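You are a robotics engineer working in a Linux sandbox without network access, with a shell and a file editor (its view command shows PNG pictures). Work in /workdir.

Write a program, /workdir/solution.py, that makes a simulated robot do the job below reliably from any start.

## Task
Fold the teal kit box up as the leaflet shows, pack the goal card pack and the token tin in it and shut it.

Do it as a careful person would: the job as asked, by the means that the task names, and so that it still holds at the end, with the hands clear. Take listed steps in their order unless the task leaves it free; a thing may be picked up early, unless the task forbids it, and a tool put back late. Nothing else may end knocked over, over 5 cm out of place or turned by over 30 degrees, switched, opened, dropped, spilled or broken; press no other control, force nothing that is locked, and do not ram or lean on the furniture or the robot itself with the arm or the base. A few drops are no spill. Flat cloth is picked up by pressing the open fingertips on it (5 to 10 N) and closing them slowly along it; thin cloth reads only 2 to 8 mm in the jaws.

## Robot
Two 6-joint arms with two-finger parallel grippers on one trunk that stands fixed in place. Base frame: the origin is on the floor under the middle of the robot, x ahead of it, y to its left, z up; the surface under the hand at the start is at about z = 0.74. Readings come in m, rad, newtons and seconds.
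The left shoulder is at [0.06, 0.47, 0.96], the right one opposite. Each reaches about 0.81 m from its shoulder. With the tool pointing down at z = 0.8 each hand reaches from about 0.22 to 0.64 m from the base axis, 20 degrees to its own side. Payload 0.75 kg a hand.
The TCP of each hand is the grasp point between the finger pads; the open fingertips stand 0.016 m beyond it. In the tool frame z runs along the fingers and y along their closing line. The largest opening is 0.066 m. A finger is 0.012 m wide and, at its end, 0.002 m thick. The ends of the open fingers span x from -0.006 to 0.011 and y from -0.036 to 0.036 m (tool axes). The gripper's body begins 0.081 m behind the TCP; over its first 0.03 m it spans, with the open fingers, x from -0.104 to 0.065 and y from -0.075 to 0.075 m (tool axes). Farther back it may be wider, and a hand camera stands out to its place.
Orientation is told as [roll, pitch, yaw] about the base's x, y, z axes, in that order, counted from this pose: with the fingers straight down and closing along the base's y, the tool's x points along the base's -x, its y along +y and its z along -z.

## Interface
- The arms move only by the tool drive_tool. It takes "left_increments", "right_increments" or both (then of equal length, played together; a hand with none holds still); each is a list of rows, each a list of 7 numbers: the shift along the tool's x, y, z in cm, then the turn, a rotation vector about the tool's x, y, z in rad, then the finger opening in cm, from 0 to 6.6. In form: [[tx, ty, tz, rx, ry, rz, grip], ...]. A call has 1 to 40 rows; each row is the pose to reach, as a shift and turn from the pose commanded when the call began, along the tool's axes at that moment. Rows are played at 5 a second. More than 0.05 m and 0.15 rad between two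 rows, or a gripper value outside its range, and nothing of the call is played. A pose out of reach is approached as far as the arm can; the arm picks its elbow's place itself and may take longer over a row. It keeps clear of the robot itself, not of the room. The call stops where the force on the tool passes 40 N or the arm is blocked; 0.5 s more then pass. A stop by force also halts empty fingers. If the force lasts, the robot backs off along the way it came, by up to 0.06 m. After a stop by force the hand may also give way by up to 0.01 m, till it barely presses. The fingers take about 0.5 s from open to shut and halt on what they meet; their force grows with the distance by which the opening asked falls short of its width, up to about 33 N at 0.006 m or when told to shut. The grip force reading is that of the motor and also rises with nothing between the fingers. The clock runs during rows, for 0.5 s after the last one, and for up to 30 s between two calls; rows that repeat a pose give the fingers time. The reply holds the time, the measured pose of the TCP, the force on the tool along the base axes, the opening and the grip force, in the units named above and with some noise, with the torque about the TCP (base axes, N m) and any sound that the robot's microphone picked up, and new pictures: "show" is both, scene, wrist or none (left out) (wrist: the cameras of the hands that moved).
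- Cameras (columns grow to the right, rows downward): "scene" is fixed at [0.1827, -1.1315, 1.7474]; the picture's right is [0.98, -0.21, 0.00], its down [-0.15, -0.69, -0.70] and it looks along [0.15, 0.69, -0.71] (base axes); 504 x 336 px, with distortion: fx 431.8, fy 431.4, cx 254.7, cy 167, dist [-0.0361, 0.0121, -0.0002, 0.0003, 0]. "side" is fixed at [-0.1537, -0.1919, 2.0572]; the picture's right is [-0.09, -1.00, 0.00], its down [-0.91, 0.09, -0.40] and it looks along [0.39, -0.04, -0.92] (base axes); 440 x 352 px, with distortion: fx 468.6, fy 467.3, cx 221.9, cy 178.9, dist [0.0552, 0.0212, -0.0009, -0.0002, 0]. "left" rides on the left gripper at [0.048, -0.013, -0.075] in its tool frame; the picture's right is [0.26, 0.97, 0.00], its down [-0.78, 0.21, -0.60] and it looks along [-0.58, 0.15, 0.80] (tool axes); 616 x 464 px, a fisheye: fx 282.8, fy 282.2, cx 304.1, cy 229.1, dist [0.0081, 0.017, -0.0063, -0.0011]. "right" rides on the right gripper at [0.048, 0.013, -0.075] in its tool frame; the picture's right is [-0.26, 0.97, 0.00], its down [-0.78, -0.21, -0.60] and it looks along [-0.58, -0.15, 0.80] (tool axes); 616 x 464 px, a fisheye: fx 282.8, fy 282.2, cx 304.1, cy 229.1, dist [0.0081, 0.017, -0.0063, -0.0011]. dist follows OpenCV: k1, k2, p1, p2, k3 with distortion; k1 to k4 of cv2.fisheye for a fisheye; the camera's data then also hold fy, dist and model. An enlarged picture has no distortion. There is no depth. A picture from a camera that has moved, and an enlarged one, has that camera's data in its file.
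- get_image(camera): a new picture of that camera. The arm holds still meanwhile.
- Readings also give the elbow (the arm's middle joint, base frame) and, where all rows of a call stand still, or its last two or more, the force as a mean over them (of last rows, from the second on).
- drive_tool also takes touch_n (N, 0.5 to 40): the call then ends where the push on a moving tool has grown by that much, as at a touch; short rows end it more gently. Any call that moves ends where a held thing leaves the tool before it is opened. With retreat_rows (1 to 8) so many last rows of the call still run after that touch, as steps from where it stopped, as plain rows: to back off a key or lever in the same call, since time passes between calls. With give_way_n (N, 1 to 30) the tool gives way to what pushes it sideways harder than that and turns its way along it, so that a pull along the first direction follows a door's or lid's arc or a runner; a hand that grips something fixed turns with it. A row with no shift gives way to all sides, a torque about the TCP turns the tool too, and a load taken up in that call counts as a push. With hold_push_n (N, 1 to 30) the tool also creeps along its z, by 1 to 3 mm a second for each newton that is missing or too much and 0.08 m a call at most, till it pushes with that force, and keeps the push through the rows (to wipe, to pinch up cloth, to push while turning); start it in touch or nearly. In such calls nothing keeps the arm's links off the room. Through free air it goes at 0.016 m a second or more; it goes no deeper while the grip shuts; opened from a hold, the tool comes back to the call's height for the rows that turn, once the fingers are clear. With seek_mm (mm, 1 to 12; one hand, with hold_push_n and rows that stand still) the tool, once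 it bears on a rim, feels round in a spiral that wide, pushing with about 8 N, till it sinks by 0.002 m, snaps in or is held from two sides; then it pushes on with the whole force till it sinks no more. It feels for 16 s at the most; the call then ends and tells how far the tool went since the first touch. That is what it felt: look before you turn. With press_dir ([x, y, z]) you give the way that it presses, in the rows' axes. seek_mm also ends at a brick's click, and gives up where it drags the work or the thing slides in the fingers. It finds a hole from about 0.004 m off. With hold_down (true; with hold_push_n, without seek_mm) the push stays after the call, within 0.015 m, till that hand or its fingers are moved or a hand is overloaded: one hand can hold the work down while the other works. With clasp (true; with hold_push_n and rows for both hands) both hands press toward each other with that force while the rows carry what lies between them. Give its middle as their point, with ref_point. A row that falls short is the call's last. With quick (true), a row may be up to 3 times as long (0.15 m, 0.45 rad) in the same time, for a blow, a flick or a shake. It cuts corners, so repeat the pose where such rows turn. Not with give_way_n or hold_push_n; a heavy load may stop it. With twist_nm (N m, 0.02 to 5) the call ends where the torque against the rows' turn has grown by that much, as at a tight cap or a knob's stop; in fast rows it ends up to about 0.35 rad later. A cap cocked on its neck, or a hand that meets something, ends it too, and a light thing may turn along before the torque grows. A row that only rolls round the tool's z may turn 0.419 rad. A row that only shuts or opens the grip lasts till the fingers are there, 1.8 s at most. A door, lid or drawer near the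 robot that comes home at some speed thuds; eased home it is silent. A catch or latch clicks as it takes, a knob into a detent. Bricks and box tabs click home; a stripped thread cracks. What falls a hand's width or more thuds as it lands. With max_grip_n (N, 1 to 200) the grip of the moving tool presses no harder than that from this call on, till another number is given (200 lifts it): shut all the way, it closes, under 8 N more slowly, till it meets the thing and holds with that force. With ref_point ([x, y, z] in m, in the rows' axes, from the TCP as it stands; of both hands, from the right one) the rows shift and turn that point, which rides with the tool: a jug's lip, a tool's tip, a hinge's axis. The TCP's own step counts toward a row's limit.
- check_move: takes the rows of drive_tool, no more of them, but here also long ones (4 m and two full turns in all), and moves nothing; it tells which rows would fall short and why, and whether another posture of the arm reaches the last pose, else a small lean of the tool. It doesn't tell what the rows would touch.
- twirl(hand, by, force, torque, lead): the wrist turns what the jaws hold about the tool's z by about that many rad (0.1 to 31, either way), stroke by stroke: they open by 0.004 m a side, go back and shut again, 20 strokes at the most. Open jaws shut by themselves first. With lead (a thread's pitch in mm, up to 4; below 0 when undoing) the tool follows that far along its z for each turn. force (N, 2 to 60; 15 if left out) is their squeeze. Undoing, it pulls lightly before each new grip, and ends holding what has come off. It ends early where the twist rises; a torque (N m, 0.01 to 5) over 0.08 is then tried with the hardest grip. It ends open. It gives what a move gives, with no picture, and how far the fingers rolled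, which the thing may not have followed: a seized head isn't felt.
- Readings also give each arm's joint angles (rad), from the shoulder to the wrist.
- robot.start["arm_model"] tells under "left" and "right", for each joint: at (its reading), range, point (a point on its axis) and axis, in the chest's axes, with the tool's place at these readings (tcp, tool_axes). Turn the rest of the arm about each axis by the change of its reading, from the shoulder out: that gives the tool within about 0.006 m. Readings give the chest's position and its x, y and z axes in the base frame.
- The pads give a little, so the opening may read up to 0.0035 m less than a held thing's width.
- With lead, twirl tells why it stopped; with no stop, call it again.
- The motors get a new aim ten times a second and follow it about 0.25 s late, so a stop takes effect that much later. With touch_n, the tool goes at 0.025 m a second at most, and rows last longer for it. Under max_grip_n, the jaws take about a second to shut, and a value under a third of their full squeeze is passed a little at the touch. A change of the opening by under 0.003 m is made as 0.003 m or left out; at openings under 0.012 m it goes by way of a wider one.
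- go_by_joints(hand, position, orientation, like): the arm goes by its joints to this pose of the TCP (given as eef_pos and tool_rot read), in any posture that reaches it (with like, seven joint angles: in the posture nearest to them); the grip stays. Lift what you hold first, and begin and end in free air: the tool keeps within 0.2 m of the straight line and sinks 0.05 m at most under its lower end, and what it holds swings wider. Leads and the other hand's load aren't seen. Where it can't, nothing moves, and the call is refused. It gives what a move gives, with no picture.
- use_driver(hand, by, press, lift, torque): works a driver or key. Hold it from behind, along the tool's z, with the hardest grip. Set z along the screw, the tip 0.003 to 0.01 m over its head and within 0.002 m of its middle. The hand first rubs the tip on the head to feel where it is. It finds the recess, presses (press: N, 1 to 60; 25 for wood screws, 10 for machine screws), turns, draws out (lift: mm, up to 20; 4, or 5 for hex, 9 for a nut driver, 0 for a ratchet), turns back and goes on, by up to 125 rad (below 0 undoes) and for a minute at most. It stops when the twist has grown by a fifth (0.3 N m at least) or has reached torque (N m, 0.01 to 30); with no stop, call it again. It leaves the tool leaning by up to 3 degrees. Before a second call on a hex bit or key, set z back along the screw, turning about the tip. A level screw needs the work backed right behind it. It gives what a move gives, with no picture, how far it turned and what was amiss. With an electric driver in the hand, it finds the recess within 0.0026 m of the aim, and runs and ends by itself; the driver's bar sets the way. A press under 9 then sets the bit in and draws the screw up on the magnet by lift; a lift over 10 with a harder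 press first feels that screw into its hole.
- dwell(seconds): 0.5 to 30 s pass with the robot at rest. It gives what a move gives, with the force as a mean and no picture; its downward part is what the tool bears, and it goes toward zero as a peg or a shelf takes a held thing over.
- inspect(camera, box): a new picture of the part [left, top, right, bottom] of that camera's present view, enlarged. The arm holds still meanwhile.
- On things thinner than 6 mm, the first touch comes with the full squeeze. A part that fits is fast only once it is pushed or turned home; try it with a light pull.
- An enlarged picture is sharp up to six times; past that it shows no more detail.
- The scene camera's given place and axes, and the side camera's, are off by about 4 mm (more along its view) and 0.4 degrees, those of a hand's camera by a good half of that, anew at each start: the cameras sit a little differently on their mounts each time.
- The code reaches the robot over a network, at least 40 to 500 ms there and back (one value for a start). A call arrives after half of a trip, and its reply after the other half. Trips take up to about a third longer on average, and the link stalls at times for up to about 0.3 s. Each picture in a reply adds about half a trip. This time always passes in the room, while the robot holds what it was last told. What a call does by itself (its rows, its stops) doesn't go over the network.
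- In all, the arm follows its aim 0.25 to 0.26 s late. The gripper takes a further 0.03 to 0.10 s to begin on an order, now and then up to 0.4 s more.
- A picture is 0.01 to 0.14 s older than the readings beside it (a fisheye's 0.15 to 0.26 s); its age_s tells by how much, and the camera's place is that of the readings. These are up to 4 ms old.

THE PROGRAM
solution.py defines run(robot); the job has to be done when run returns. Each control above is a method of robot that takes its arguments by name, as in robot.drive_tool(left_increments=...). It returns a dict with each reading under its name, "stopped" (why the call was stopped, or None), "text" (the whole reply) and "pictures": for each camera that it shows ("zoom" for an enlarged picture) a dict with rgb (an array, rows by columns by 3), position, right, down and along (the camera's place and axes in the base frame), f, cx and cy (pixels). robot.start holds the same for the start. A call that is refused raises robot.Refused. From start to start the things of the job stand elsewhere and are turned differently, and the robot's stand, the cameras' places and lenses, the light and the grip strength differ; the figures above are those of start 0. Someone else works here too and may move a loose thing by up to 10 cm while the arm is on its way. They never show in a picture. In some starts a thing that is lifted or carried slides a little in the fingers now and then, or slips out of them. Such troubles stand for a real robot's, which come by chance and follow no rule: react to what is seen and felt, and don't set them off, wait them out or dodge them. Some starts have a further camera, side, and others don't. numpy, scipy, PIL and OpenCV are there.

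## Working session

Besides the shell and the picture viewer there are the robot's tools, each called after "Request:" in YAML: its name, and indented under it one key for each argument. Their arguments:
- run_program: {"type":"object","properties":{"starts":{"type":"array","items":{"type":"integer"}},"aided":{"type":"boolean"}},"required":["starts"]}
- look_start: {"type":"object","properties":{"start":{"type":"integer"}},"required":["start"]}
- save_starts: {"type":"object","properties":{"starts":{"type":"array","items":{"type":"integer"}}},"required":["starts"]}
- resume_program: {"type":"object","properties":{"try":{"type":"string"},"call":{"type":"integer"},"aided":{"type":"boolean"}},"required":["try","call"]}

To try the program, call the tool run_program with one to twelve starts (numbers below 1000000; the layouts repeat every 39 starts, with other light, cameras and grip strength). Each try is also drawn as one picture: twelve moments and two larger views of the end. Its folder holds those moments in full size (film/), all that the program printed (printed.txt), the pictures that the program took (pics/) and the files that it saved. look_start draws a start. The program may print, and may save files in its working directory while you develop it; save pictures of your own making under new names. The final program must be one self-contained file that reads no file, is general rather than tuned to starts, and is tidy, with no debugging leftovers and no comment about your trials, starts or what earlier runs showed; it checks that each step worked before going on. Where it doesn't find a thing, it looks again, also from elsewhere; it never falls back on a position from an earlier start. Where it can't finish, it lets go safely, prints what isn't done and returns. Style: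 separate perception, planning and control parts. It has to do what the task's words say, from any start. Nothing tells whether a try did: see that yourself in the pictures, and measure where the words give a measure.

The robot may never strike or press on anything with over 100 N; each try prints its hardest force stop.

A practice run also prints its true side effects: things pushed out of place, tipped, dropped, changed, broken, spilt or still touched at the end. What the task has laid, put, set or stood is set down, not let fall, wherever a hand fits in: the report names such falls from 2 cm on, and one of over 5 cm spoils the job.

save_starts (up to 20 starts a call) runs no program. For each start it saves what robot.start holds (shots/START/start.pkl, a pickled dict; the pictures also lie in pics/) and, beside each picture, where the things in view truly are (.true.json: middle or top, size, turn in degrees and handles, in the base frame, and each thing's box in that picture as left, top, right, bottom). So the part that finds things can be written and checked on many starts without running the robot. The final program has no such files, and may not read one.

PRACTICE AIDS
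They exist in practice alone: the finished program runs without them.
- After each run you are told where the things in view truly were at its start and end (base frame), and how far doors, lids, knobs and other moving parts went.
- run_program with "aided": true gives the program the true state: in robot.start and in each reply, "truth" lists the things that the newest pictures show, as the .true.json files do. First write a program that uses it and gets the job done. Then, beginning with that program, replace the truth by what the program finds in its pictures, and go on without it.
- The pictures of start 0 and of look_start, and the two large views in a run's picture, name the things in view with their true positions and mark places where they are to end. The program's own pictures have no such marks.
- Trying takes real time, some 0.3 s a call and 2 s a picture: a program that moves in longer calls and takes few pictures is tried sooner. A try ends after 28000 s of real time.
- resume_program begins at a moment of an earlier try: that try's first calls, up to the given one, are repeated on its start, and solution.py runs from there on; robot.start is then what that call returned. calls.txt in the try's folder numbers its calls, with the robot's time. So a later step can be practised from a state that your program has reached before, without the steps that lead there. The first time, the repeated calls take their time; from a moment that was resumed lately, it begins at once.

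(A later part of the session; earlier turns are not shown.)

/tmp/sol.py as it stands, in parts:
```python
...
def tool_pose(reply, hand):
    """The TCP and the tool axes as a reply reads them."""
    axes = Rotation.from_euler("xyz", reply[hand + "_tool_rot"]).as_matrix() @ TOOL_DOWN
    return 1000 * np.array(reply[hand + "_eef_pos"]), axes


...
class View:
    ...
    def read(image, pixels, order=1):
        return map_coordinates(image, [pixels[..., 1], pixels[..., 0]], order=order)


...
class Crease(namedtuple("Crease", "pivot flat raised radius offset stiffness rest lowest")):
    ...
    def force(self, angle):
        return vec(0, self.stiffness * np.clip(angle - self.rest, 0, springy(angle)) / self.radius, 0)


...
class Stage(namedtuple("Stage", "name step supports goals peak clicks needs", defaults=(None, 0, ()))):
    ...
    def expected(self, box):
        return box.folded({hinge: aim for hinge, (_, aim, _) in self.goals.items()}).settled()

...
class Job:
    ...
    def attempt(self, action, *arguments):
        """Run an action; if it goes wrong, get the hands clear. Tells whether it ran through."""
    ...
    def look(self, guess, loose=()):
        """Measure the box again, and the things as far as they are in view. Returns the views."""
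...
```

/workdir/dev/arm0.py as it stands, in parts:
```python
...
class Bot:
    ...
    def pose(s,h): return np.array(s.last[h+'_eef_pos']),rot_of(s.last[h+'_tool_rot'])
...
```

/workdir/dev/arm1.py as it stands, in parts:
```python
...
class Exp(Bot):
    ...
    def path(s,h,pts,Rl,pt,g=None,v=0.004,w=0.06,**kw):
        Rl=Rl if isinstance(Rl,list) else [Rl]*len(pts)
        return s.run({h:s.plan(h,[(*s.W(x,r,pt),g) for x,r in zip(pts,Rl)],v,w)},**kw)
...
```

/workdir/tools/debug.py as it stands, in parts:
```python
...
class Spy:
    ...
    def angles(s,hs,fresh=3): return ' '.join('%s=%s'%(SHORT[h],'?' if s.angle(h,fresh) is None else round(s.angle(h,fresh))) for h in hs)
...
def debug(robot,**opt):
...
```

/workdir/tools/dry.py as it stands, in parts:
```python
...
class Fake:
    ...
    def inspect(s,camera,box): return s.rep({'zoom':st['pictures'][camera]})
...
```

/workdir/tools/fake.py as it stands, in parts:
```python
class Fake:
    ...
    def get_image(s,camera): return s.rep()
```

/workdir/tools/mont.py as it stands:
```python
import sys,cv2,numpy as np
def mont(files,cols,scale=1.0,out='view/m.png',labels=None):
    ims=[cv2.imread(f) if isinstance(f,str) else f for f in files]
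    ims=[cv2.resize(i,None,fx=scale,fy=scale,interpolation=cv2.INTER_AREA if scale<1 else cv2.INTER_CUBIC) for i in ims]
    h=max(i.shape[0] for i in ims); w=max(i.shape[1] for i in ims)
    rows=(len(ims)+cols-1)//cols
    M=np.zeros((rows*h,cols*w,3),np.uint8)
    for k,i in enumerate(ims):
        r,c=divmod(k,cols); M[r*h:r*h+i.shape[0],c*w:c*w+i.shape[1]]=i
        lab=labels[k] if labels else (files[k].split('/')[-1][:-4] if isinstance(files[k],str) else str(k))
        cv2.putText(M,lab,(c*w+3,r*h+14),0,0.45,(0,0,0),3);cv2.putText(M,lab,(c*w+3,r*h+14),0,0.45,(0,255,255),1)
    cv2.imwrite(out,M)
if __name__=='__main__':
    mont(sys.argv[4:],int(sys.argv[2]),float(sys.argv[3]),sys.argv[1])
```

View /workdir/view/m.png

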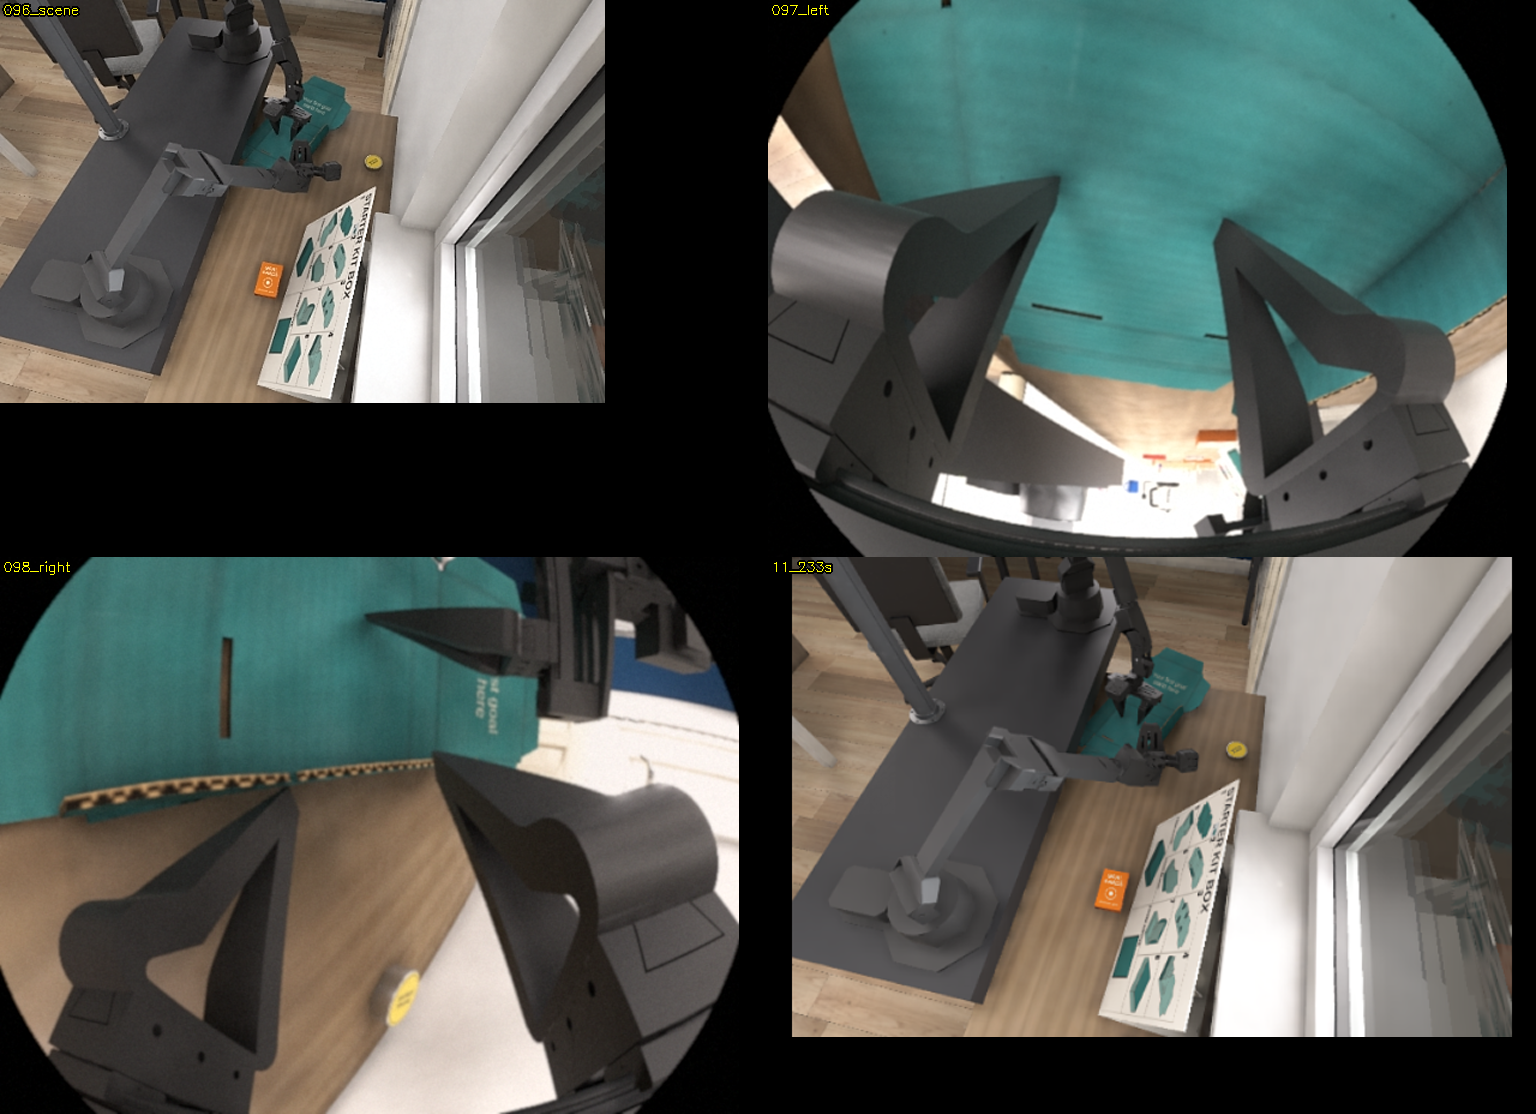

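```bash
cd /workdir && cat > solution.py <<'E'
exec(open('/workdir/tools/debug.py').read())
def probe(job):
    st=STAGES[job.finished]; job.hands.work=job.box; H=job.hands; R=H.robot
    call=job.hands.call
    def loud(control,**a):
        call(control,**a); r=H.reply
        if H.pose[LEFT].force[2]<-10:
            x=R.get_image(camera='left'); b=R.T['teal kit box']; i=R.T.get('teal kit box inside',b)
            tcp,ax=tool_pose(r,LEFT)
            print(R.n,'L',np.round(r['left_force']),np.round(x['left_force']),np.array(r['left_ft_torque'])*1000,'yaw %.1f'%(r['left_tool_rot'][2]/DEG),tcp,'R',np.round(r['right_force']),'box',np.array(b['centre'])*1000,b['yaw'],b['tilt'],R.angles(['far side','far front ear']))
    job.hands.call=loud
    job.attempt(st.act,job.hands,0); job.look(st.expected(job.box),st.goals)
def run(robot): debug(robot,resume='083',first=probe)
E
```

```text
(no output)
```

Request:
resume_program:
  try: "083_start14"
  call: 55
  aided: true

```text
start 14: the program ran to its end; ended at 221 s after 6 calls; force stops 0; side effects: kit box is still touched; kit box right front ear is still touched; picture: runs/086_start14/film.png
truly, at the start (base frame, m): teal kit box middle [0.29, -0.021, 0.741], turned -39.0 degrees; goal card pack middle [0.545, 0.061, 0.749], turned -17.0 degrees; teal kit box inside top [0.291, -0.019, 0.743], turned -39.0 degrees; token tin middle [0.529, 0.213, 0.749], turned 48.0 degrees; teal kit box lid flap middle [0.455, 0.186, 0.741], turned to 0.0 degrees (shut 90.0, open 0.0); teal kit box left lid wing middle [0.33, 0.183, 0.741], turned to 0.0 degrees (shut 90.0, open 0.0); teal kit box lid middle [0.403, 0.121, 0.741], turned to 0.0 degrees (shut 90.0, open 0.0); teal kit box front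 wall middle [0.231, -0.094, 0.741], turned to -0.0 degrees (shut 90.0, open 0.0); teal kit box wall top middle [0.216, -0.113, 0.741], turned to -0.0 degrees (shut 90.0, open 0.0); teal kit box right side middle [0.372, -0.087, 0.741], turned to 0.0 degrees (shut 90.0, open 0.0); teal kit box right front ear middle [0.312, -0.161, 0.741], turned to -0.0 degrees (shut 90.0, open 0.0); teal kit box inner wall middle [0.2, -0.132, 0.741], turned to 0.0 degrees (shut 90.0, open 0.0); teal kit box left side middle [0.207, 0.045, 0.741], turned to 0.0 degrees (shut 90.0, open 0.0); teal kit box back wall middle [0.348, 0.052, 0.741], turned to -0.0 degrees (shut 90.0, open 0.0); teal kit box left front ear middle [0.148, -0.029, 0.741], turned to -0.0 degrees (shut 90.0, open 0.0); teal kit box right lid wing middle [0.479, 0.063, 0.741], turned to 0.0 degrees (shut 90.0, open 0.0)
truly, at the end (base frame, m): teal kit box middle [0.304, 0.124, 0.742], turned -19.0 degrees; goal card pack middle [0.356, -0.332, 0.749], turned 0.0 degrees; teal kit box inside top [0.304, 0.126, 0.744], turned -19.0 degrees; token tin middle [0.581, 0.099, 0.749], turned 47.0 degrees; teal kit box right front ear middle [0.369, 0.003, 0.758], turned to 23.9 degrees (shut 90.0, open 0.0); teal kit box right side middle [0.403, 0.089, 0.748], turned to 13.5 degrees (shut 90.0, open 0.0); teal kit box back wall middle [0.334, 0.212, 0.742], turned to 0.0 degrees (shut 90.0, open 0.0); teal kit box left side middle [0.204, 0.159, 0.742], turned to 0.7 degrees (shut 90.0, open 0.0); teal kit box left back ear middle [0.235, 0.246, 0.742], turned to 1.4 degrees (shut 90.0, open 0.0); teal kit box front wall middle [0.273, 0.036, 0.742], turned to 0.0 degrees (shut 90.0, open 0.0); teal kit box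 left front ear middle [0.173, 0.069, 0.742], turned to 0.0 degrees (shut 90.0, open 0.0); teal kit box wall top middle [0.265, 0.013, 0.742], turned to 0.2 degrees (shut 90.0, open 0.0); teal kit box right back ear middle [0.433, 0.177, 0.748], turned to 1.3 degrees (shut 90.0, open 0.0); teal kit box inner wall middle [0.257, -0.01, 0.742], turned to -0.0 degrees (shut 90.0, open 0.0); teal kit box lid middle [0.362, 0.291, 0.766], turned to 21.0 degrees (shut 90.0, open 0.0); teal kit box left lid wing middle [0.273, 0.325, 0.766], turned to 0.1 degrees (shut 90.0, open 0.0)
truly, parts that move: teal kit box lid flap turns from 90 (shut) to 0 (open) degrees: 0 at the start, 0 to 1.4 on the way, 1.4 at the end; teal kit box left lid wing turns from 90 (shut) to 0 (open) degrees: 0 at the start, 0 to 0.1 on the way, 0.1 at the end; teal kit box lid turns from 90 (shut) to 0 (open) degrees: 0 at the start, 0 to 25.7 on the way, 21 at the end; teal kit box front wall turns from 90 (shut) to 0 (open) degrees: -0 at the start, -0 to -0 on the way, 0 at the end; teal kit box wall top turns from 90 (shut) to 0 (open) degrees: -0 at the start, -0 to 0.2 on the way, 0.2 at the end; teal kit box right side turns from 90 (shut) to 0 (open) degrees: 0 at the start, 0 to 13.5 on the way, 13.5 at the end; teal kit box right front ear turns from 90 (shut) to 0 (open) degrees: -0 at the start, -0 to 23.9 on the way, 23.9 at the end; teal kit box inner wall turns from 90 (shut) to 0 (open) degrees: 0 at the start, 0 to 0 on the way, -0 at the end
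```

```bash
cd /workdir && cut -c1-230 runs/086_start14/out.txt | head -40; python3 tools/brief.py 083_start16 700 | sed -E 's/[NF][bf]e=-?[0-9]+\/-[0-9]+ ?//g; s/hover [0-9]+>[0-9]+ d[0-9]+ //g'
```

```text
  act m27 more 0
EXC KeyError('left_force') [('probe', 12), ('attempt', 18), ('act', 64), ('act', 15), ('fold_side', 138), ('go', 60), ('move', 55), ('play', 68), ('play', 148), ('send_all', 152), ('send', 164), ('loud', 10)]
t 220 wall 23 cpu 5 calls 6
083_start16: room 596 326 390 -162 #0 [grg-16 -127 -313] [tlg-7 322 -11] > lid29 #1 > d(10 -8 6) > Fs62 +20 !(left hand): 48 N! d(-18 8 -7) Fs66 +20 Fs64 +40 Fs68 +57 Fs86 #2 > !the box may have moved! > > > Ns81 #3 > Fs77 Fbe89 #4 > > !the box may have moved! > Ns72 Nbe90 #5 > !the box may have moved! > iw8/1 iw8/1 Ffe51 iw9/1 Fs77 Ffe87 #6 > iw8/1 iw8/0 Nfe84 #7 > wt=-7/0 iw58/53 #8 > > > m-2 ! 1189.8 left hand out of reach, approached as far as the arm can: row 1 (row 1: the arm would meet the robo
```

```bash
cd /workdir && grep "swing\|overfold\|fold_side" runs/083_start16/trace.txt | awk '$1<175' | sed -E 's/ swing//; s/^([0-9]+) [0-9.]+/\1/; s/w[0-9]+ //g; s/g[0-9]+//g; s/l\(-29 24 2\)/L/; s/ -58 / /' | grep -v "l(0 140" | cut -c1-110; grep "see" runs/083_start16/out.txt | sed -n 5,14p | cut -c1-110
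```

```text
66 fold_side Le(-1 0 0)f(0 0 -21)F(2 -2 22)
67 r(115 8)e(7 -2 -2)f(-1 0 3)F(7 8 -10) Le(-1 1 0)f(1 0 -21)F(0 -3 24)
68 r(112 16)e(5 -3 -3)f(-3 1 3)F(8 7 -11) Le(-2 1 0)f(2 0 -21)F(1 -2 25)
69 r(107 23)e(-2 0 1)f(-5 1 3)F(9 4 -9) Le(-1 1 0)f(2 -1 -21)F(-3 0 27)
70 r(100 28)e(-5 1 0)f(-6 1 2)F(9 6 -10) Le(-1 1 0)f(3 -1 -21)F(-2 0 31)
71 r(93 32)e(-9 3 9)f(-6 1 1)F(9 7 -4) Le(-1 1 0)f(3 -1 -21)F(-2 1 31)
72 r(84 33)e(0 0 3)f(-5 2 -4)F(10 6 -3) Le(-1 1 0)f(3 -1 -21)F(-2 1 28)
73 r(76 32)e(8 -2 -1)f(-5 4 -7)F(10 6 -2) Le(-1 1 0)f(3 -2 -21)F(-4 4 30)
74 r(68 29)e(17 -5 -6)f(-5 5 -9)F(11 -1 6) Le(-1 1 0)f(2 -2 -21)F(-5 3 31)
75 r(65 27)e(20 -4 -7)f(-6 5 -8)F(12 0 5) Le(-2 0 0)f(3 -3 -21)F(-3 3 29)
76 r(62 24)e(22 -3 -4)f(-7 5 -7)F(13 0 6) Le(-2 0 0)f(3 -3 -21)F(-6 2 29)
77 r(60 21)e(24 -3 -4)f(-7 5 -7)F(14 0 5) Le(-3 0 0)f(3 -2 -21)F(-6 2 27)
78 r(60 21)e(24 -5 -6)f(-7 4 -7)F(14 -2 6) Le(-3 0 0)f(4 -2 -21)F(-5 2 31)
79 overfold r(98 29)e(-1 -1 -1)f(0 0 0)F(-1 -7 3) Le(-3 0 0)f(0 0 -21)F(-2 -2 26)
80 fold_side l(-29 24 92)e(1 -1 1)f(0 0 0)F(0 0 -5) r(125 110)e(0 -1 5)f(0 0 0)F(0 1 -3)
85 fold_side Le(-1 1 0)f(0 0 -21)F(1 -1 25)
86 r(111 17)e(0 0 1)f(0 0 0)F(3 8 -6) Le(-2 1 0)f(0 0 -21)F(3 -4 24)
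87 r(105 25)e(1 -1 -2)f(0 1 -1)F(2 7 -7) Le(-2 1 0)f(0 0 -21)F(3 -1 28)
88 r(98 30)e(-1 0 2)f(-2 1 0)F(5 7 -6) Le(-2 1 0)f(1 0 -21)F(-2 -1 25)
89 r(89 32)e(-3 1 4)f(-4 2 -2)F(8 8 -3) Le(-1 1 0)f(2 -1 -21)F(-5 0 28)
90 r(80 32)e(7 -1 4)f(-5 3 -6)F(2 -1 0) Le(-1 1 0)f(3 -2 -21)F(-1 0 4) STOP stopped in row 3 (left hand): th
101 fold_side Le(-2 0 0)f(0 0 -21)F(-3 -1 28)
102 r(110 19)e(1 1 1)f(0 0 0)F(1 7 -5) Le(-2 0 0)f(0 0 -21)F(-2 -1 28)
103 r(104 26)e(2 0 0)f(0 0 0)F(1 8 -7) Le(-2 0 0)f(0 0 -21)F(-2 -1 29)
104 r(97 30)e(-1 -1 0)f(-2 0 0)F(3 5 -6) Le(-2 0 0)f(1 0 -21)F(-5 -2 27)
105 r(88 33)e(-2 0 4)f(-4 0 -1)F(4 6 -4) Le(-2 0 0)f(2 0 -21)F(-6 -1 30)
106 r(79 32)e(-29 -5 2)f(-5 2 -5)F(0 -1 11) Le(-2 0 0)f(3 -1 -21)F(-4 0 31)
107 r(71 30)e(-23 -5 1)f(-3 4 -8)F(0 -8 14) Le(-2 1 0)f(1 -2 -21)F(-3 3 28)
108 r(63 25)e(-18 -3 4)f(-1 4 -10)F(1 -19 22) Le(-2 1 0)f(1 -2 -21)F(-3 3 28)
109 overfold r(98 29)e(-18 3 18)f(0 0 0)F(-1 -11 8) Le(-2 1 0)f(0 0 -21)F(-3 -1 29)
110 fold_side l(-29 24 92)e(1 0 0)f(0 0 0)F(-1 0 -5) r(125 110)e(0 1 2)f(0 0 0)F(-1 3 -4)
115 fold_side Le(-2 0 0)f(0 0 -21)F(-3 -2 29)
116 r(110 18)e(1 1 1)f(0 0 0)F(1 7 -6) Le(-2 0 0)f(0 0 -21)F(-1 -1 29)
117 r(105 25)e(-1 0 -1)f(0 -1 1)F(1 7 -5) Le(-2 0 0)f(0 1 -21)F(1 -3 27)
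118 r(97 30)e(-5 0 1)f(-2 -2 1)F(2 5 -5) Le(-2 0 0)f(1 1 -21)F(-2 -4 27)
119 r(88 32)e(-11 -2 2)f(-4 -1 0)F(3 8 -4) Le(-2 0 0)f(2 1 -21)F(-3 -1 31)
120 r(79 32)e(-14 -3 4)f(-4 1 -4)F(2 4 -1) Le(-2 0 0)f(2 0 -21)F(-4 0 28)
121 r(71 30)e(1 -1 -3)f(-3 4 -8)F(3 -8 9) Le(-2 0 0)f(1 -2 -21)F(0 2 30)
122 r(63 25)e(11 3 -1)f(-1 3 -9)F(4 -7 10) Le(-2 0 0)f(1 -1 -21)F(-2 1 24)
123 r(61 22)e(14 3 0)f(-2 1 -8)F(5 -6 12) Le(-2 0 0)f(1 0 -21)F(0 -2 25)
124 r(58 19)e(16 4 2)f(-2 -1 -8)F(7 -10 17) Le(-2 1 0)f(1 0 -21)F(-2 -3 27)
125 r(56 16)e(18 5 5)f(-3 -2 -9)F(8 -10 19) Le(-2 1 0)f(1 1 -21)F(0 -2 33)
126 r(56 16)e(18 5 4)f(-5 -1 -11)F(11 -10 22) Le(-2 1 0)f(2 1 -21)F(0 -2 29)
127 overfold r(98 29)e(-28 3 17)f(0 0 0)F(-4 -11 8) Le(-2 1 0)f(0 0 -21)F(1 -1 29)
128 fold_side l(-29 24 92)e(-1 0 0)f(0 0 0)F(1 -1 -6) r(125 110)e(-1 0 3)f(0 0 0)F(1 0 -5)
133 fold_side Le(-2 1 0)f(0 0 -21)F(-4 0 29)
134 r(109 20)e(0 0 1)f(0 0 0)F(2 7 -7) Le(-2 1 0)f(0 0 -21)F(-3 -1 27)
135 r(103 26)e(0 -1 0)f(0 0 0)F(2 8 -7) Le(-2 1 0)f(0 0 -21)F(-2 0 27)
136 r(95 31)e(-4 0 1)f(-2 1 0)F(1 6 -5) Le(-2 1 0)f(1 0 -21)F(0 -1 28)
137 r(87 33)e(-11 -1 3)f(-3 1 -1)F(2 7 -4) Le(-2 1 0)f(2 0 -21)F(-3 -2 27)
138 r(79 32)e(-12 -2 0)f(-4 1 -4)F(2 1 7) Le(-2 1 0)f(2 -1 -21)F(-3 -1 26)
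139 r(70 30)e(-2 -2 -2)f(-3 2 -7)F(3 -3 9) Le(-2 1 0)f(1 -1 -21)F(-2 0 28)
140 r(63 25)e(9 2 -1)f(-1 3 -8)F(4 -7 10) Le(-2 1 0)f(1 -2 -21)F(3 0 28)
141 r(61 22)e(13 3 0)f(-1 1 -8)F(5 -6 13) Le(-2 1 0)f(1 -1 -21)F(1 1 29)
142 r(58 19)e(15 4 3)f(-2 0 -8)F(6 -6 14) Le(-2 1 0)f(1 0 -21)F(0 -1 30)
143 r(56 16)e(18 4 5)f(-2 -1 -9)F(8 -8 19) Le(-2 1 0)f(1 0 -21)F(-2 -1 32)
144 r(56 16)e(17 5 5)f(-4 0 -12)F(9 -9 21) Le(-2 1 0)f(2 0 -21)F(-3 -1 30)
145 overfold r(98 29)e(-1 4 5)f(0 0 0)F(0 1 -4) Le(-2 1 0)f(0 0 -21)F(0 0 31)
146 fold_side l(-29 24 92)e(0 -1 0)f(0 0 0)F(-1 1 -4) r(125 110)e(0 1 2)f(0 0 0)F(1 1 -5)
  198 see (316 128 -18) moved (10 -8 6) true(314 131 -18 z1 t0) s96
  222 see (306 135 -25) moved (0 -1 -1) true(304 138 -25 z1 t0) s96
  275 see (300 139 -27) moved (-6 4 -2) true(298 142 -27 z1 t0) Fs=63/62 s96
  319 see (282 147 -34) moved (-18 8 -7) true(280 150 -34 z1 t0) Fs=66/66 s92
  360 see (283 148 -34) moved (1 0 0) true(280 150 -34 z1 t0) Fs=65/64 Ffe=-6/-6 s91
  406 see (284 148 -33) moved (1 0 0) true(282 151 -33 z1 t0) Fs=69/68 s91
  453 see (284 148 -33) moved (0 0 0) true(281 151 -33 z1 t0) Fs=87/86 s89
  480 see (283 148 -33) moved (0 0 0) true(281 151 -33 z1 t0) s89
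  506 see (349 125 -5) moved (-1 -1 0) true(347 128 -5 z1 t0) s94
  530 see (379 114 8) moved (0 -2 0) true(378 117 7 z1 t0) s94
```

```bash
cd /workdir && cat > solution.py <<'E'
def run(robot):
    for c in('right','left','scene'): r=robot.get_image(camera=c)
    robot.inspect(camera='scene',box=[200,40,330,140])
E
```

```text
(no output)
```

Request:
resume_program:
  try: "083_start16"
  call: 106

```text
start 16: the program ran to its end; ended at 345 s after 4 calls; force stops 1, the hardest at 48 N; side effects: kit box is still touched; kit box right side is still touched; picture: runs/087_start16/film.png
truly, at the start (base frame, m): teal kit box middle [0.263, -0.002, 0.741], turned 32.0 degrees; goal card pack middle [0.485, 0.02, 0.749], turned -40.0 degrees; teal kit box inside top [0.263, -0.001, 0.743], turned 32.0 degrees; token tin middle [0.48, 0.189, 0.749], turned 50.0 degrees; teal kit box front wall middle [0.313, -0.081, 0.741], turned to -0.0 degrees (shut 90.0, open 0.0); teal kit box wall top middle [0.327, -0.102, 0.741], turned to -0.0 degrees (shut 90.0, open 0.0); teal kit box inner wall middle [0.34, -0.122, 0.741], turned to 0.0 degrees (shut 90.0, open 0.0); teal kit box right front ear middle [0.404, -0.026, 0.741], turned to -0.0 degrees (shut 90.0, open 0.0); teal kit box right side middle [0.353, 0.055, 0.741], turned to 0.0 degrees (shut 90.0, open 0.0); teal kit box left front ear middle [0.225, -0.139, 0.741], turned to -0.0 degrees (shut 90.0, open 0.0); teal kit box left side middle [0.174, -0.059, 0.741], turned to 0.0 degrees (shut 90.0, open 0.0); teal kit box back wall middle [0.213, 0.077, 0.741], turned to -0.0 degrees (shut 90.0, open 0.0); teal kit box right back ear middle [0.303, 0.133, 0.741], turned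 to 0.0 degrees (shut 90.0, open 0.0); teal kit box right lid wing middle [0.246, 0.205, 0.741], turned to 0.0 degrees (shut 90.0, open 0.0); box leaflet middle [0.477, -0.369, 0.873], turned -92.0 degrees; teal kit box lid middle [0.166, 0.151, 0.741], turned to -0.0 degrees (shut 90.0, open 0.0)
truly, at the end (base frame, m): teal kit box middle [0.28, 0.15, 0.741], turned -34.0 degrees; goal card pack middle [0.324, -0.336, 0.749], turned -29.0 degrees; teal kit box inside top [0.281, 0.151, 0.743], turned -34.0 degrees; token tin middle [0.54, 0.162, 0.749], turned 50.0 degrees; teal kit box right front ear middle [0.285, 0.031, 0.759], turned to -7.9 degrees (shut 90.0, open 0.0); teal kit box right side middle [0.336, 0.112, 0.756], turned to 138.1 degrees (shut 90.0, open 0.0); teal kit box left side middle [0.192, 0.209, 0.742], turned to 0.9 degrees (shut 90.0, open 0.0); teal kit box back wall middle [0.332, 0.227, 0.741], turned to 0.0 degrees (shut 90.0, open 0.0); teal kit box front wall middle [0.228, 0.072, 0.741], turned to -0.0 degrees (shut 90.0, open 0.0); teal kit box wall top middle [0.214, 0.052, 0.742], turned to 0.1 degrees (shut 90.0, open 0.0); teal kit box left back ear middle [0.244, 0.285, 0.742], turned to 1.3 degrees (shut 90.0, open 0.0); teal kit box inner wall middle [0.2, 0.031, 0.742], turned to 0.7 degrees (shut 90.0, open 0.0); teal kit box right back ear middle [0.39, 0.187, 0.758], turned to -7.6 degrees (shut 90.0, open 0.0); teal kit box left front ear middle [0.139, 0.129, 0.742], turned to 0.1 degrees (shut 90.0, open 0.0); teal kit box lid middle [0.379, 0.296, 0.765], turned to 20.6 degrees (shut 90.0, open 0.0); teal kit box left lid wing middle [0.301, 0.352, 0.766], turned to 0.1 degrees (shut 90.0, open 0.0)
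truly, parts that move: teal kit box front wall turns from 90 (shut) to 0 (open) degrees: -0 at the start, -1 to -0 on the way, -0 at the end; teal kit box wall top turns from 90 (shut) to 0 (open) degrees: -0 at the start, -0.3 to 0.3 on the way, 0.1 at the end; teal kit box inner wall turns from 90 (shut) to 0 (open) degrees: 0 at the start, 0 to 0.9 on the way, 0.7 at the end; teal kit box right front ear turns from 90 (shut) to 0 (open) degrees: -0 at the start, -7.9 to 22.9 on the way, -7.9 at the end; teal kit box right side turns from 90 (shut) to 0 (open) degrees: 0 at the start, 0 to 138.1 on the way, 138.1 at the end; teal kit box left front ear turns from 90 (shut) to 0 (open) degrees: -0 at the start, -0 to 0.1 on the way, 0.1 at the end; teal kit box left side turns from 90 (shut) to 0 (open) degrees: 0 at the start, 0 to 0.9 on the way, 0.9 at the end; teal kit box back wall turns from 90 (shut) to 0 (open) degrees: -0 at the start, -2.8 to 0.3 on the way, 0 at the end
```

```bash
cd /workdir && python3 - <<'E'
import sys,glob,cv2; sys.path.insert(0,'tools')
from mont import mont
f=sorted(glob.glob('runs/087_start16/pics/*.png'))
mont([f[0],f[-1]],2,1.2)
E
```

```text
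(no output)
```

View /workdir/view/m.png

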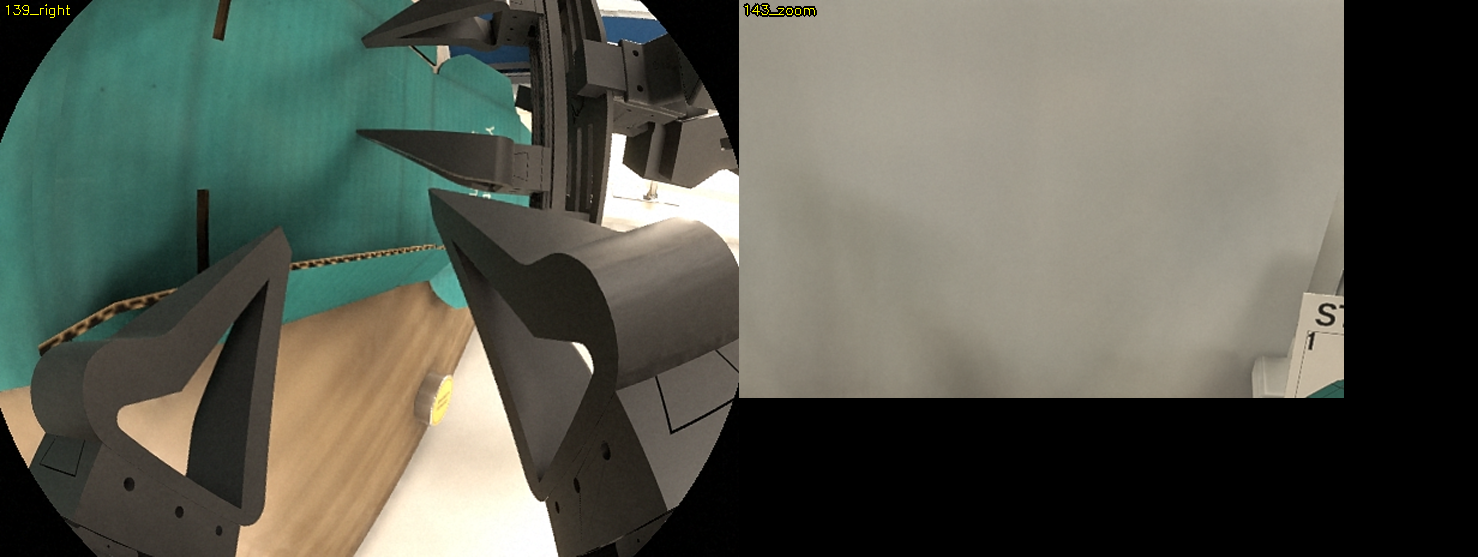

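```bash
cd /workdir && cat > tools/seg.py <<'E'
import sys,re
run,step=sys.argv[1:3]; which=[int(a) for a in sys.argv[3:]]
L=open('/workdir/runs/%s/trace.txt'%run).read().split('\n'); segs=[]; on=False
for l in L:
    if not l: continue
    n=l.split()[2]
    if n in('attempt','action'): on=False
    elif n==step and not on: on=True; segs.append([])
    if on: segs[-1].append(l)
print(run,step,len(segs))
for k in which:
    print('--',k); prev={}
    for l in segs[k][1:-1]:
        out=[l.split()[0]]
        for m in re.finditer(r'([lr])\(([^)]*)\)e\(([^)]*)\)f\(([^)]*)\)w(\d+) F\(([^)]*)\)g(\d+)',l):
            out.append('%s(%s)e(%s)f(%s)F(%s)'%m.group(1,2,3,4,6) if prev.get(m[1])!=m[2] or abs(int(m[4].split()[2]))<14 else '%s e(%s)F%s'%(m[1],m[3],m[6].split()[2])); prev[m[1]]=m[2]
        print(*out,'STOP'*('STOP' in l))
E
for s in 2 7; do python3 tools/brief.py 083_start$s 1500 | sed -E 's/hover [0-9]+>[0-9]+ d[0-9]+ //g' | grep -o "#5.*#6\|#9.*#11"; done; python3 tools/seg.py 083_start2 fold_wing 0 1; python3 tools/seg.py 083_start2 fold_ear 2 3
```

```text
#5 > d(17 7 7) Ffe54 > Fs76 Ffe84 #6
#9 > Nw56 Nw98 #10 > Fw97 #11
#5 > Ffe84 #6
#9 > Nw47 Nw96 #10 > Fw46 Fw96 #11
083_start2 fold_wing 3
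-- 0
267 l(-110 220 11)e(1 -1 -1)f(0 0 0)F(-3 1 4) 
268 r(9 176 2)e(2 0 2)f(0 0 -21)F(2 4 20) 
269 l(-107 220 11)e(-4 -2 -5)f(2 0 3)F(-9 1 -2) r e(2 0 1)F20 
270 l(-104 220 17)e(-2 -1 -5)f(2 2 6)F(-5 -1 -18) r e(3 0 1)F18 
271 l(-98 220 23)e(3 -1 2)f(3 2 7)F(-7 0 -10) r e(3 -2 -1)F18 
272 l(-91 220 27)e(12 0 8)f(3 3 5)F(-5 1 -4) r e(3 -2 -1)F18 
273 l(-83 220 30)e(12 8 1)f(2 3 1)F(-4 1 3) r e(3 -2 -1)F21 
274 l(-75 220 30)e(6 6 -1)f(1 2 -1)F(-4 1 4) r e(3 -2 -1)F20 
275 l(-67 220 27)e(1 3 -2)f(0 2 -2)F(-6 2 3) r e(3 -3 -1)F20 
276 l(-61 220 23)e(-2 2 -6)f(-1 1 -4)F(-4 1 3) r e(3 -3 -1)F21 
277 l(-58 220 20)e(-4 2 -6)f(-1 1 -3)F(-4 1 4) r e(3 -3 -1)F22 
278 l(-56 220 17)e(-3 0 -4)f(0 0 -3)F(-5 2 4) r e(3 -2 -1)F22 
279 l(-54 220 14)e(-4 0 -5)f(-1 1 -3)F(-4 1 4) r e(3 -2 -1)F22 
280 l(-54 220 14)e(-2 1 -5)f(0 1 -3)F(-4 2 1) r e(3 -2 -1)F21 
281 l(-87 220 29)e(0 -1 2)f(0 0 0)F(4 -1 -6) r e(3 -2 -1)F21 
282 l(-100 250 130)e(1 -1 3)f(0 0 0)F(5 -2 -4) r e(3 -2 -1)F22 
-- 1
287 l(-110 220 11)e(0 -2 0)f(0 0 0)F(-4 3 2) 
288 r(9 176 2)e(2 0 -1)f(0 0 -21)F(-1 1 18) 
289 l(-106 220 13)e(-1 -3 0)f(0 0 0)F(-3 2 -6) r e(2 0 -1)F19 
290 l(-102 220 19)e(-1 -1 -1)f(0 1 1)F(-3 1 -7) r e(2 0 -1)F21 
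291 l(-96 220 25)e(1 -1 0)f(1 2 2)F(-4 -1 -6) r e(2 0 -1)F20 
292 l(-89 220 28)e(8 1 3)f(2 3 3)F(-6 0 -4) r e(2 0 -1)F19 
293 l(-82 220 30)e(8 5 1)f(2 4 1)F(-7 1 5) r e(2 -1 -1)F16 
294 l(-74 220 29)e(5 4 -1)f(1 3 -1)F(-7 2 6) r e(2 -1 -1)F17 
295 l(-67 220 27)e(1 4 -2)f(1 3 -2)F(-7 2 5) r e(2 -1 -1)F18 
296 l(-61 220 23)e(-1 2 -4)f(-1 2 -3)F(-5 1 6) r e(2 -1 -1)F18 
297 l(-58 220 20)e(-2 2 -3)f(-1 1 -3)F(-6 2 6) r e(2 -1 -1)F18 
298 l(-56 220 17)e(-3 1 -3)f(-1 1 -3)F(-4 2 6) r e(2 -1 -1)F18 
299 l(-54 220 14)e(-3 0 -3)f(-1 1 -3)F(-5 4 10) r e(2 -1 -1)F18 
300 l(-54 220 14)e(-1 -2 -2)f(0 1 -3)F(-5 2 7) r e(2 -1 -1)F18 
301 l(-87 220 29)e(0 -2 -1)f(0 0 0)F(4 -3 -6) r e(2 -1 -1)F21 
302 l(-100 250 130)e(2 -1 0)f(0 0 0)F(5 -3 -4) r e(2 -1 -1)F19 
083_start2 fold_ear 5
-- 2
141 r(106 -103 11)e(0 -1 -2)f(0 0 0)F(1 1 2) l(0 92 2)e(-1 0 -1)f(0 0 -21)F(4 -6 22) 
142 r(81 -104 20)e(0 1 1)f(-1 0 0)F(9 8 -5) l e(-1 0 -1)F23 
143 r(72 -101 23)e(0 1 1)f(-1 0 0)F(7 7 -4) l e(-1 0 -1)F24 
144 r(64 -96 25)e(1 -1 0)f(-1 1 -1)F(7 7 -5) l e(-1 0 -1)F25 
145 r(57 -88 27)e(1 0 0)f(-1 1 -1)F(6 6 -5) l e(-1 0 -1)F24 
146 r(53 -79 29)e(4 -2 -1)f(-1 1 0)F(7 7 -4) l e(-1 0 -1)F24 
147 r(51 -69 29)e(5 -3 0)f(-1 1 0)F(4 3 -3) l e(-1 0 -1)F23 
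148 r(52 -59 29)e(9 -10 -4)f(-1 1 0)F(1 -10 6) l e(-1 3 -2)F27 
149 r(56 -50 28)e(15 -13 -4)f(-1 3 0)F(-1 -22 8) l e(1 7 -2)F28 
150 r(59 -46 27)e(16 -15 -5)f(0 4 0)F(-4 -24 8) l e(2 9 -2)F28 
151 r(61 -43 26)e(19 -15 -4)f(0 4 0)F(-4 -25 9) l e(3 11 -2)F30 
152 r(64 -40 25)e(19 -16 -3)f(0 3 0)F(-6 -25 10) l e(4 12 -2)F30 
153 r(57 -88 28)e(1 -1 0)f(0 0 0)F(-5 -7 2) l e(4 13 -2)F30 
-- 3
164 r(87 -110 18)e(-1 -1 -3)f(0 0 0)F(-2 -2 3) l(0 92 2)e(0 1 -2)f(0 0 -21)F(3 -2 27) 
165 r(65 -97 25)e(1 0 0)f(0 0 0)F(6 7 -4) l e(0 1 -2)F28 
166 r(58 -89 27)e(0 0 1)f(0 0 0)F(7 8 -4) l e(0 1 -2)F25 
167 r(53 -80 29)e(0 1 1)f(0 1 0)F(6 7 -3) l e(0 1 -1)F24 
168 r(51 -70 29)e(-1 3 1)f(0 1 -1)F(4 7 -4) l e(0 1 -1)F23 
169 r(52 -59 29)e(2 0 -1)f(0 0 0)F(2 2 3) l e(0 1 -1)F22 
170 r(56 -50 28)e(3 -1 0)f(0 -1 0)F(-2 -5 3) l e(0 1 -1)F23 
171 r(58 -46 27)e(2 -2 -3)f(0 -1 0)F(-2 -7 4) l e(0 1 -1)F24 
172 r(61 -43 26)e(3 -1 -1)f(0 -1 1)F(-3 -7 4) l e(0 1 -1)F23 
173 r(64 -40 25)e(2 0 0)f(0 -1 1)F(-4 -7 3) l e(0 1 -1)F24 
174 r(64 -40 25)e(3 0 0)f(0 -1 1)F(-2 -6 2) l e(0 1 -1)F23 
175 r(57 -88 28)e(-1 -2 -2)f(0 0 0)F(-4 -6 2) l e(0 1 -1)F22 
```

```bash
cd /workdir && cat > solution.py <<'E'
def run(robot):
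    for c in('right','left','scene'): r=robot.get_image(camera=c)
E
python3 tools/seg.py 083_start9 roll_front 0 | sed -n 3,14p; python3 tools/seg.py 083_start16 roll_front 0 | sed -n 3,14p; grep -h "attempt\|action\|tow" runs/083_*/trace.txt | python3 -c "
import sys,re,numpy as np
for l in sys.stdin:
    if any(np.linalg.norm(np.array(e.split(),float))>9 for e in re.findall(r'e\(([^)]*)\)',l)): print(l[:150].rstrip())" | head -30
```

```text
284 l(0 154 7)e(-1 -1 -2)f(0 0 -2)F(1 -1 4) 
285 r(50 -98 18)e(-2 2 0)f(0 0 0)F(-2 -6 2) 
286 l(0 140 75)e(1 0 -1)f(0 0 0)F(0 0 -5) 
287 l(-6 34 2)e(0 -2 0)f(0 0 -21)F(-3 -3 23) 
288 r(50 -92 19)e(2 0 -2)f(0 3 3)F(-2 -10 0) l e(0 -1 -1)F20 
289 r(50 -87 24)e(3 -1 -3)f(-1 3 3)F(1 -5 -10) l e(0 0 -2)F20 
290 r(50 -81 27)e(2 0 0)f(-1 3 4)F(1 -5 -10) l e(1 0 -2)F22 
291 r(50 -77 28)e(2 1 2)f(-1 3 3)F(-1 -11 1) l e(1 0 -2)F23 
292 r(50 -64 52)e(2 4 6)f(0 5 0)F(1 -5 9) l e(1 1 -2)F23 
293 r(50 -60 47)e(4 3 10)f(-1 2 -1)F(-4 -21 17) l e(1 2 -2)F24 
294 r(50 -58 43)e(5 -2 7)f(0 2 -4)F(-1 -14 7) l e(1 4 -2)F25 
295 l e(2 5 -2)F25 r(50 -58 39)e(7 1 3)f(0 0 -5)F(-1 -5 8) 
363 l(0 154 7)e(-2 -1 -3)f(0 0 -2)F(0 0 3) 
364 r(50 -98 18)e(-2 2 1)f(0 0 0)F(-1 -5 4) 
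365 l(0 140 75)e(2 0 1)f(0 0 0)F(-1 0 -5) 
366 l(-6 34 2)e(0 -3 2)f(0 0 -21)F(-1 -2 24) 
367 r(50 -92 19)e(2 -1 -3)f(0 3 3)F(-2 -10 -1) l e(0 -2 0)F21 
368 r(50 -87 24)e(2 0 -3)f(0 3 3)F(3 -3 -11) l e(0 -1 0)F21 
369 r(50 -81 27)e(1 3 1)f(-1 3 4)F(2 -4 -10) l e(0 -1 -1)F21 
370 r(50 -77 28)e(-4 6 5)f(-1 3 2)F(-2 -10 4) l e(0 -1 -1)F22 
371 r(50 -64 52)e(-7 5 3)f(0 5 0)F(1 -1 2) l e(1 1 -1)F24 
372 r(50 -60 47)e(-4 3 1)f(0 2 0)F(-4 -8 3) l e(1 1 -1)F24 
373 r(50 -58 43)e(-2 1 1)f(0 0 -2)F(1 0 -3) l e(1 1 -1)F25 
374 l e(1 1 -1)F24 r(50 -58 39)e(0 0 -3)f(0 0 -5)F(-2 -7 6) 
75 244.7 attempt l(273 272 215)e(1 -4 11)f(0 0 0)w66 F(-4 3 -2)g0 r(273 12 215)e(40 -18 3)f(0 0 0)w63 F(-7 -12 -3)g0
76 247.1 attempt l(341 272 215)e(1 -4 13)f(0 0 0)w66 F(-5 3 -2)g0 r(341 12 215)e(39 -22 5)f(0 0 0)w63 F(-8 -10 -2)g0
93 288.5 attempt l(258 281 215)e(1 -4 12)f(0 0 0)w65 F(-4 3 -3)g0 r(258 21 215)e(40 -16 2)f(0 0 0)w63 F(-8 -12 -4)g0
94 290.9 attempt l(325 281 215)e(2 -2 12)f(0 0 0)w65 F(-4 3 -1)g0 r(325 21 215)e(40 -20 4)f(0 0 0)w63 F(-6 -11 -2)g0
111 333.1 attempt l(256 303 215)e(1 -3 10)f(0 0 0)w65 F(-4 2 -3)g0 r(256 23 215)e(40 -16 4)f(0 0 0)w63 F(-6 -12 -3)g0
112 335.5 attempt l(324 303 215)e(2 -3 12)f(0 0 0)w65 F(-3 2 0)g0 r(324 23 215)e(40 -20 6)f(0 0 0)w63 F(-5 -10 -3)g0
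113 342.7 action l(84 0 93)e(7 -2 16)f(0 0 0)w65 F(-7 1 0)g0 r(379 -324 215)e(21 -6 0)f(0 0 0)w63 F(3 6 2)g0
114 345.9 tow l(84 0 18)e(9 -3 16)f(0 0 0)w55 F(2 0 3)g0
115 349.5 tow l(84 0 18)e(8 -3 14)f(0 0 0)w4 F(-3 0 5)g20
116 355.2 tow l(147 46 93)e(7 -1 18)f(0 0 0)w56 F(0 1 -4)g0
117 360.1 attempt l(272 286 215)e(0 -4 12)f(0 0 0)w65 F(5 -4 0)g0 r(272 15 215)e(39 -17 3)f(0 0 0)w63 F(-8 -11 -3)g0
118 362.5 attempt l(340 286 215)e(2 -5 13)f(0 0 0)w65 F(-3 1 1)g0 r(340 15 215)e(38 -21 5)f(0 0 0)w63 F(-6 -11 -2)g0
304 907.2 tow r(84 0 18)e(-1 -7 -7)f(0 0 0)w2 F(-1 -3 2)g19
```

Request:
resume_program:
  try: "083_start9"
  call: 293

```text
start 9: the program ran to its end; ended at 839 s after 3 calls; force stops 1, the hardest at 40 N; side effects: kit box is still touched; kit box front is still touched; kit box inner is still touched; picture: runs/088_start9/film.png
truly, at the start (base frame, m): teal kit box middle [0.279, 0.116, 0.741], turned 17.0 degrees; goal card pack middle [0.518, 0.02, 0.749], turned -123.0 degrees; teal kit box inside top [0.278, 0.118, 0.743], turned 17.0 degrees; token tin middle [0.437, 0.2, 0.749], turned -169.0 degrees; teal kit box inner wall middle [0.319, -0.02, 0.741], turned to -0.0 degrees (shut 90.0, open 0.0); teal kit box wall top middle [0.312, 0.003, 0.741], turned to -0.0 degrees (shut 90.0, open 0.0); teal kit box front wall middle [0.305, 0.027, 0.741], turned to -0.0 degrees (shut 90.0, open 0.0); teal kit box right front ear middle [0.407, 0.055, 0.741], turned to -0.0 degrees (shut 90.0, open 0.0); teal kit box left front ear middle [0.205, -0.005, 0.741], turned to -0.0 degrees (shut 90.0, open 0.0); teal kit box right side middle [0.38, 0.146, 0.741], turned to 0.0 degrees (shut 90.0, open 0.0); teal kit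 box left side middle [0.177, 0.086, 0.741], turned to 0.0 degrees (shut 90.0, open 0.0); teal kit box back wall middle [0.252, 0.206, 0.741], turned to -0.0 degrees (shut 90.0, open 0.0); teal kit box right back ear middle [0.353, 0.235, 0.741], turned to 0.0 degrees (shut 90.0, open 0.0); teal kit box right lid wing middle [0.318, 0.32, 0.741], turned to 0.0 degrees (shut 90.0, open 0.0); teal kit box left back ear middle [0.151, 0.175, 0.741], turned to 0.0 degrees (shut 90.0, open 0.0); teal kit box lid middle [0.227, 0.29, 0.741], turned to -0.0 degrees (shut 90.0, open 0.0)
truly, at the end (base frame, m): teal kit box middle [0.369, 0.109, 0.741], turned -15.0 degrees; goal card pack middle [0.552, 0.063, 0.749], turned -89.0 degrees; teal kit box inside top [0.369, 0.111, 0.743], turned -15.0 degrees; token tin middle [0.523, 0.164, 0.749], turned -180.0 degrees; teal kit box right front ear middle [0.408, 0.027, 0.766], turned to 87.6 degrees (shut 90.0, open 0.0); teal kit box inner wall middle [0.351, 0.043, 0.804], turned to 73.2 degrees (shut 90.0, open 0.0); teal kit box wall top middle [0.347, 0.03, 0.787], turned to -15.6 degrees (shut 90.0, open 0.0); teal kit box back wall middle [0.393, 0.199, 0.741], turned to 0.0 degrees (shut 90.0, open 0.0); teal kit box front wall middle [0.349, 0.036, 0.763], turned to 78.4 degrees (shut 90.0, open 0.0); teal kit box left back ear middle [0.324, 0.193, 0.768], turned to 87.2 degrees (shut 90.0, open 0.0); teal kit box right back ear middle [0.447, 0.159, 0.765], turned to 88.1 degrees (shut 90.0, open 0.0); teal kit box left side middle [0.283, 0.132, 0.763], turned to 76.9 degrees (shut 90.0, open 0.0); teal kit box right side middle [0.452, 0.086, 0.763], turned to 83.5 degrees (shut 90.0, open 0.0); teal kit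 box lid middle [0.415, 0.28, 0.764], turned to 20.0 degrees (shut 90.0, open 0.0); teal kit box left lid wing middle [0.323, 0.308, 0.765], turned to 0.0 degrees (shut 90.0, open 0.0); teal kit box right lid wing middle [0.508, 0.258, 0.765], turned to 0.1 degrees (shut 90.0, open 0.0)
truly, parts that move: teal kit box inner wall turns from 90 (shut) to 0 (open) degrees: -0 at the start, -0 to 73.2 on the way, 73.2 at the end; teal kit box wall top turns from 90 (shut) to 0 (open) degrees: -0 at the start, -15.6 to 10.5 on the way, -15.6 at the end; teal kit box front wall turns from 90 (shut) to 0 (open) degrees: -0 at the start, -2.5 to 78.4 on the way, 78.4 at the end; teal kit box right front ear turns from 90 (shut) to 0 (open) degrees: -0 at the start, -21.5 to 153.7 on the way, 87.6 at the end; teal kit box left front ear turns from 90 (shut) to 0 (open) degrees: -0 at the start, -15.5 to 147.4 on the way, 86.2 at the end; teal kit box right side turns from 90 (shut) to 0 (open) degrees: 0 at the start, 0 to 145.6 on the way, 83.5 at the end; teal kit box left side turns from 90 (shut) to 0 (open) degrees: 0 at the start, 0 to 144 on the way, 76.9 at the end; teal kit box back wall turns from 90 (shut) to 0 (open) degrees: -0 at the start, -2.7 to 3.1 on the way, 0 at the end
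```

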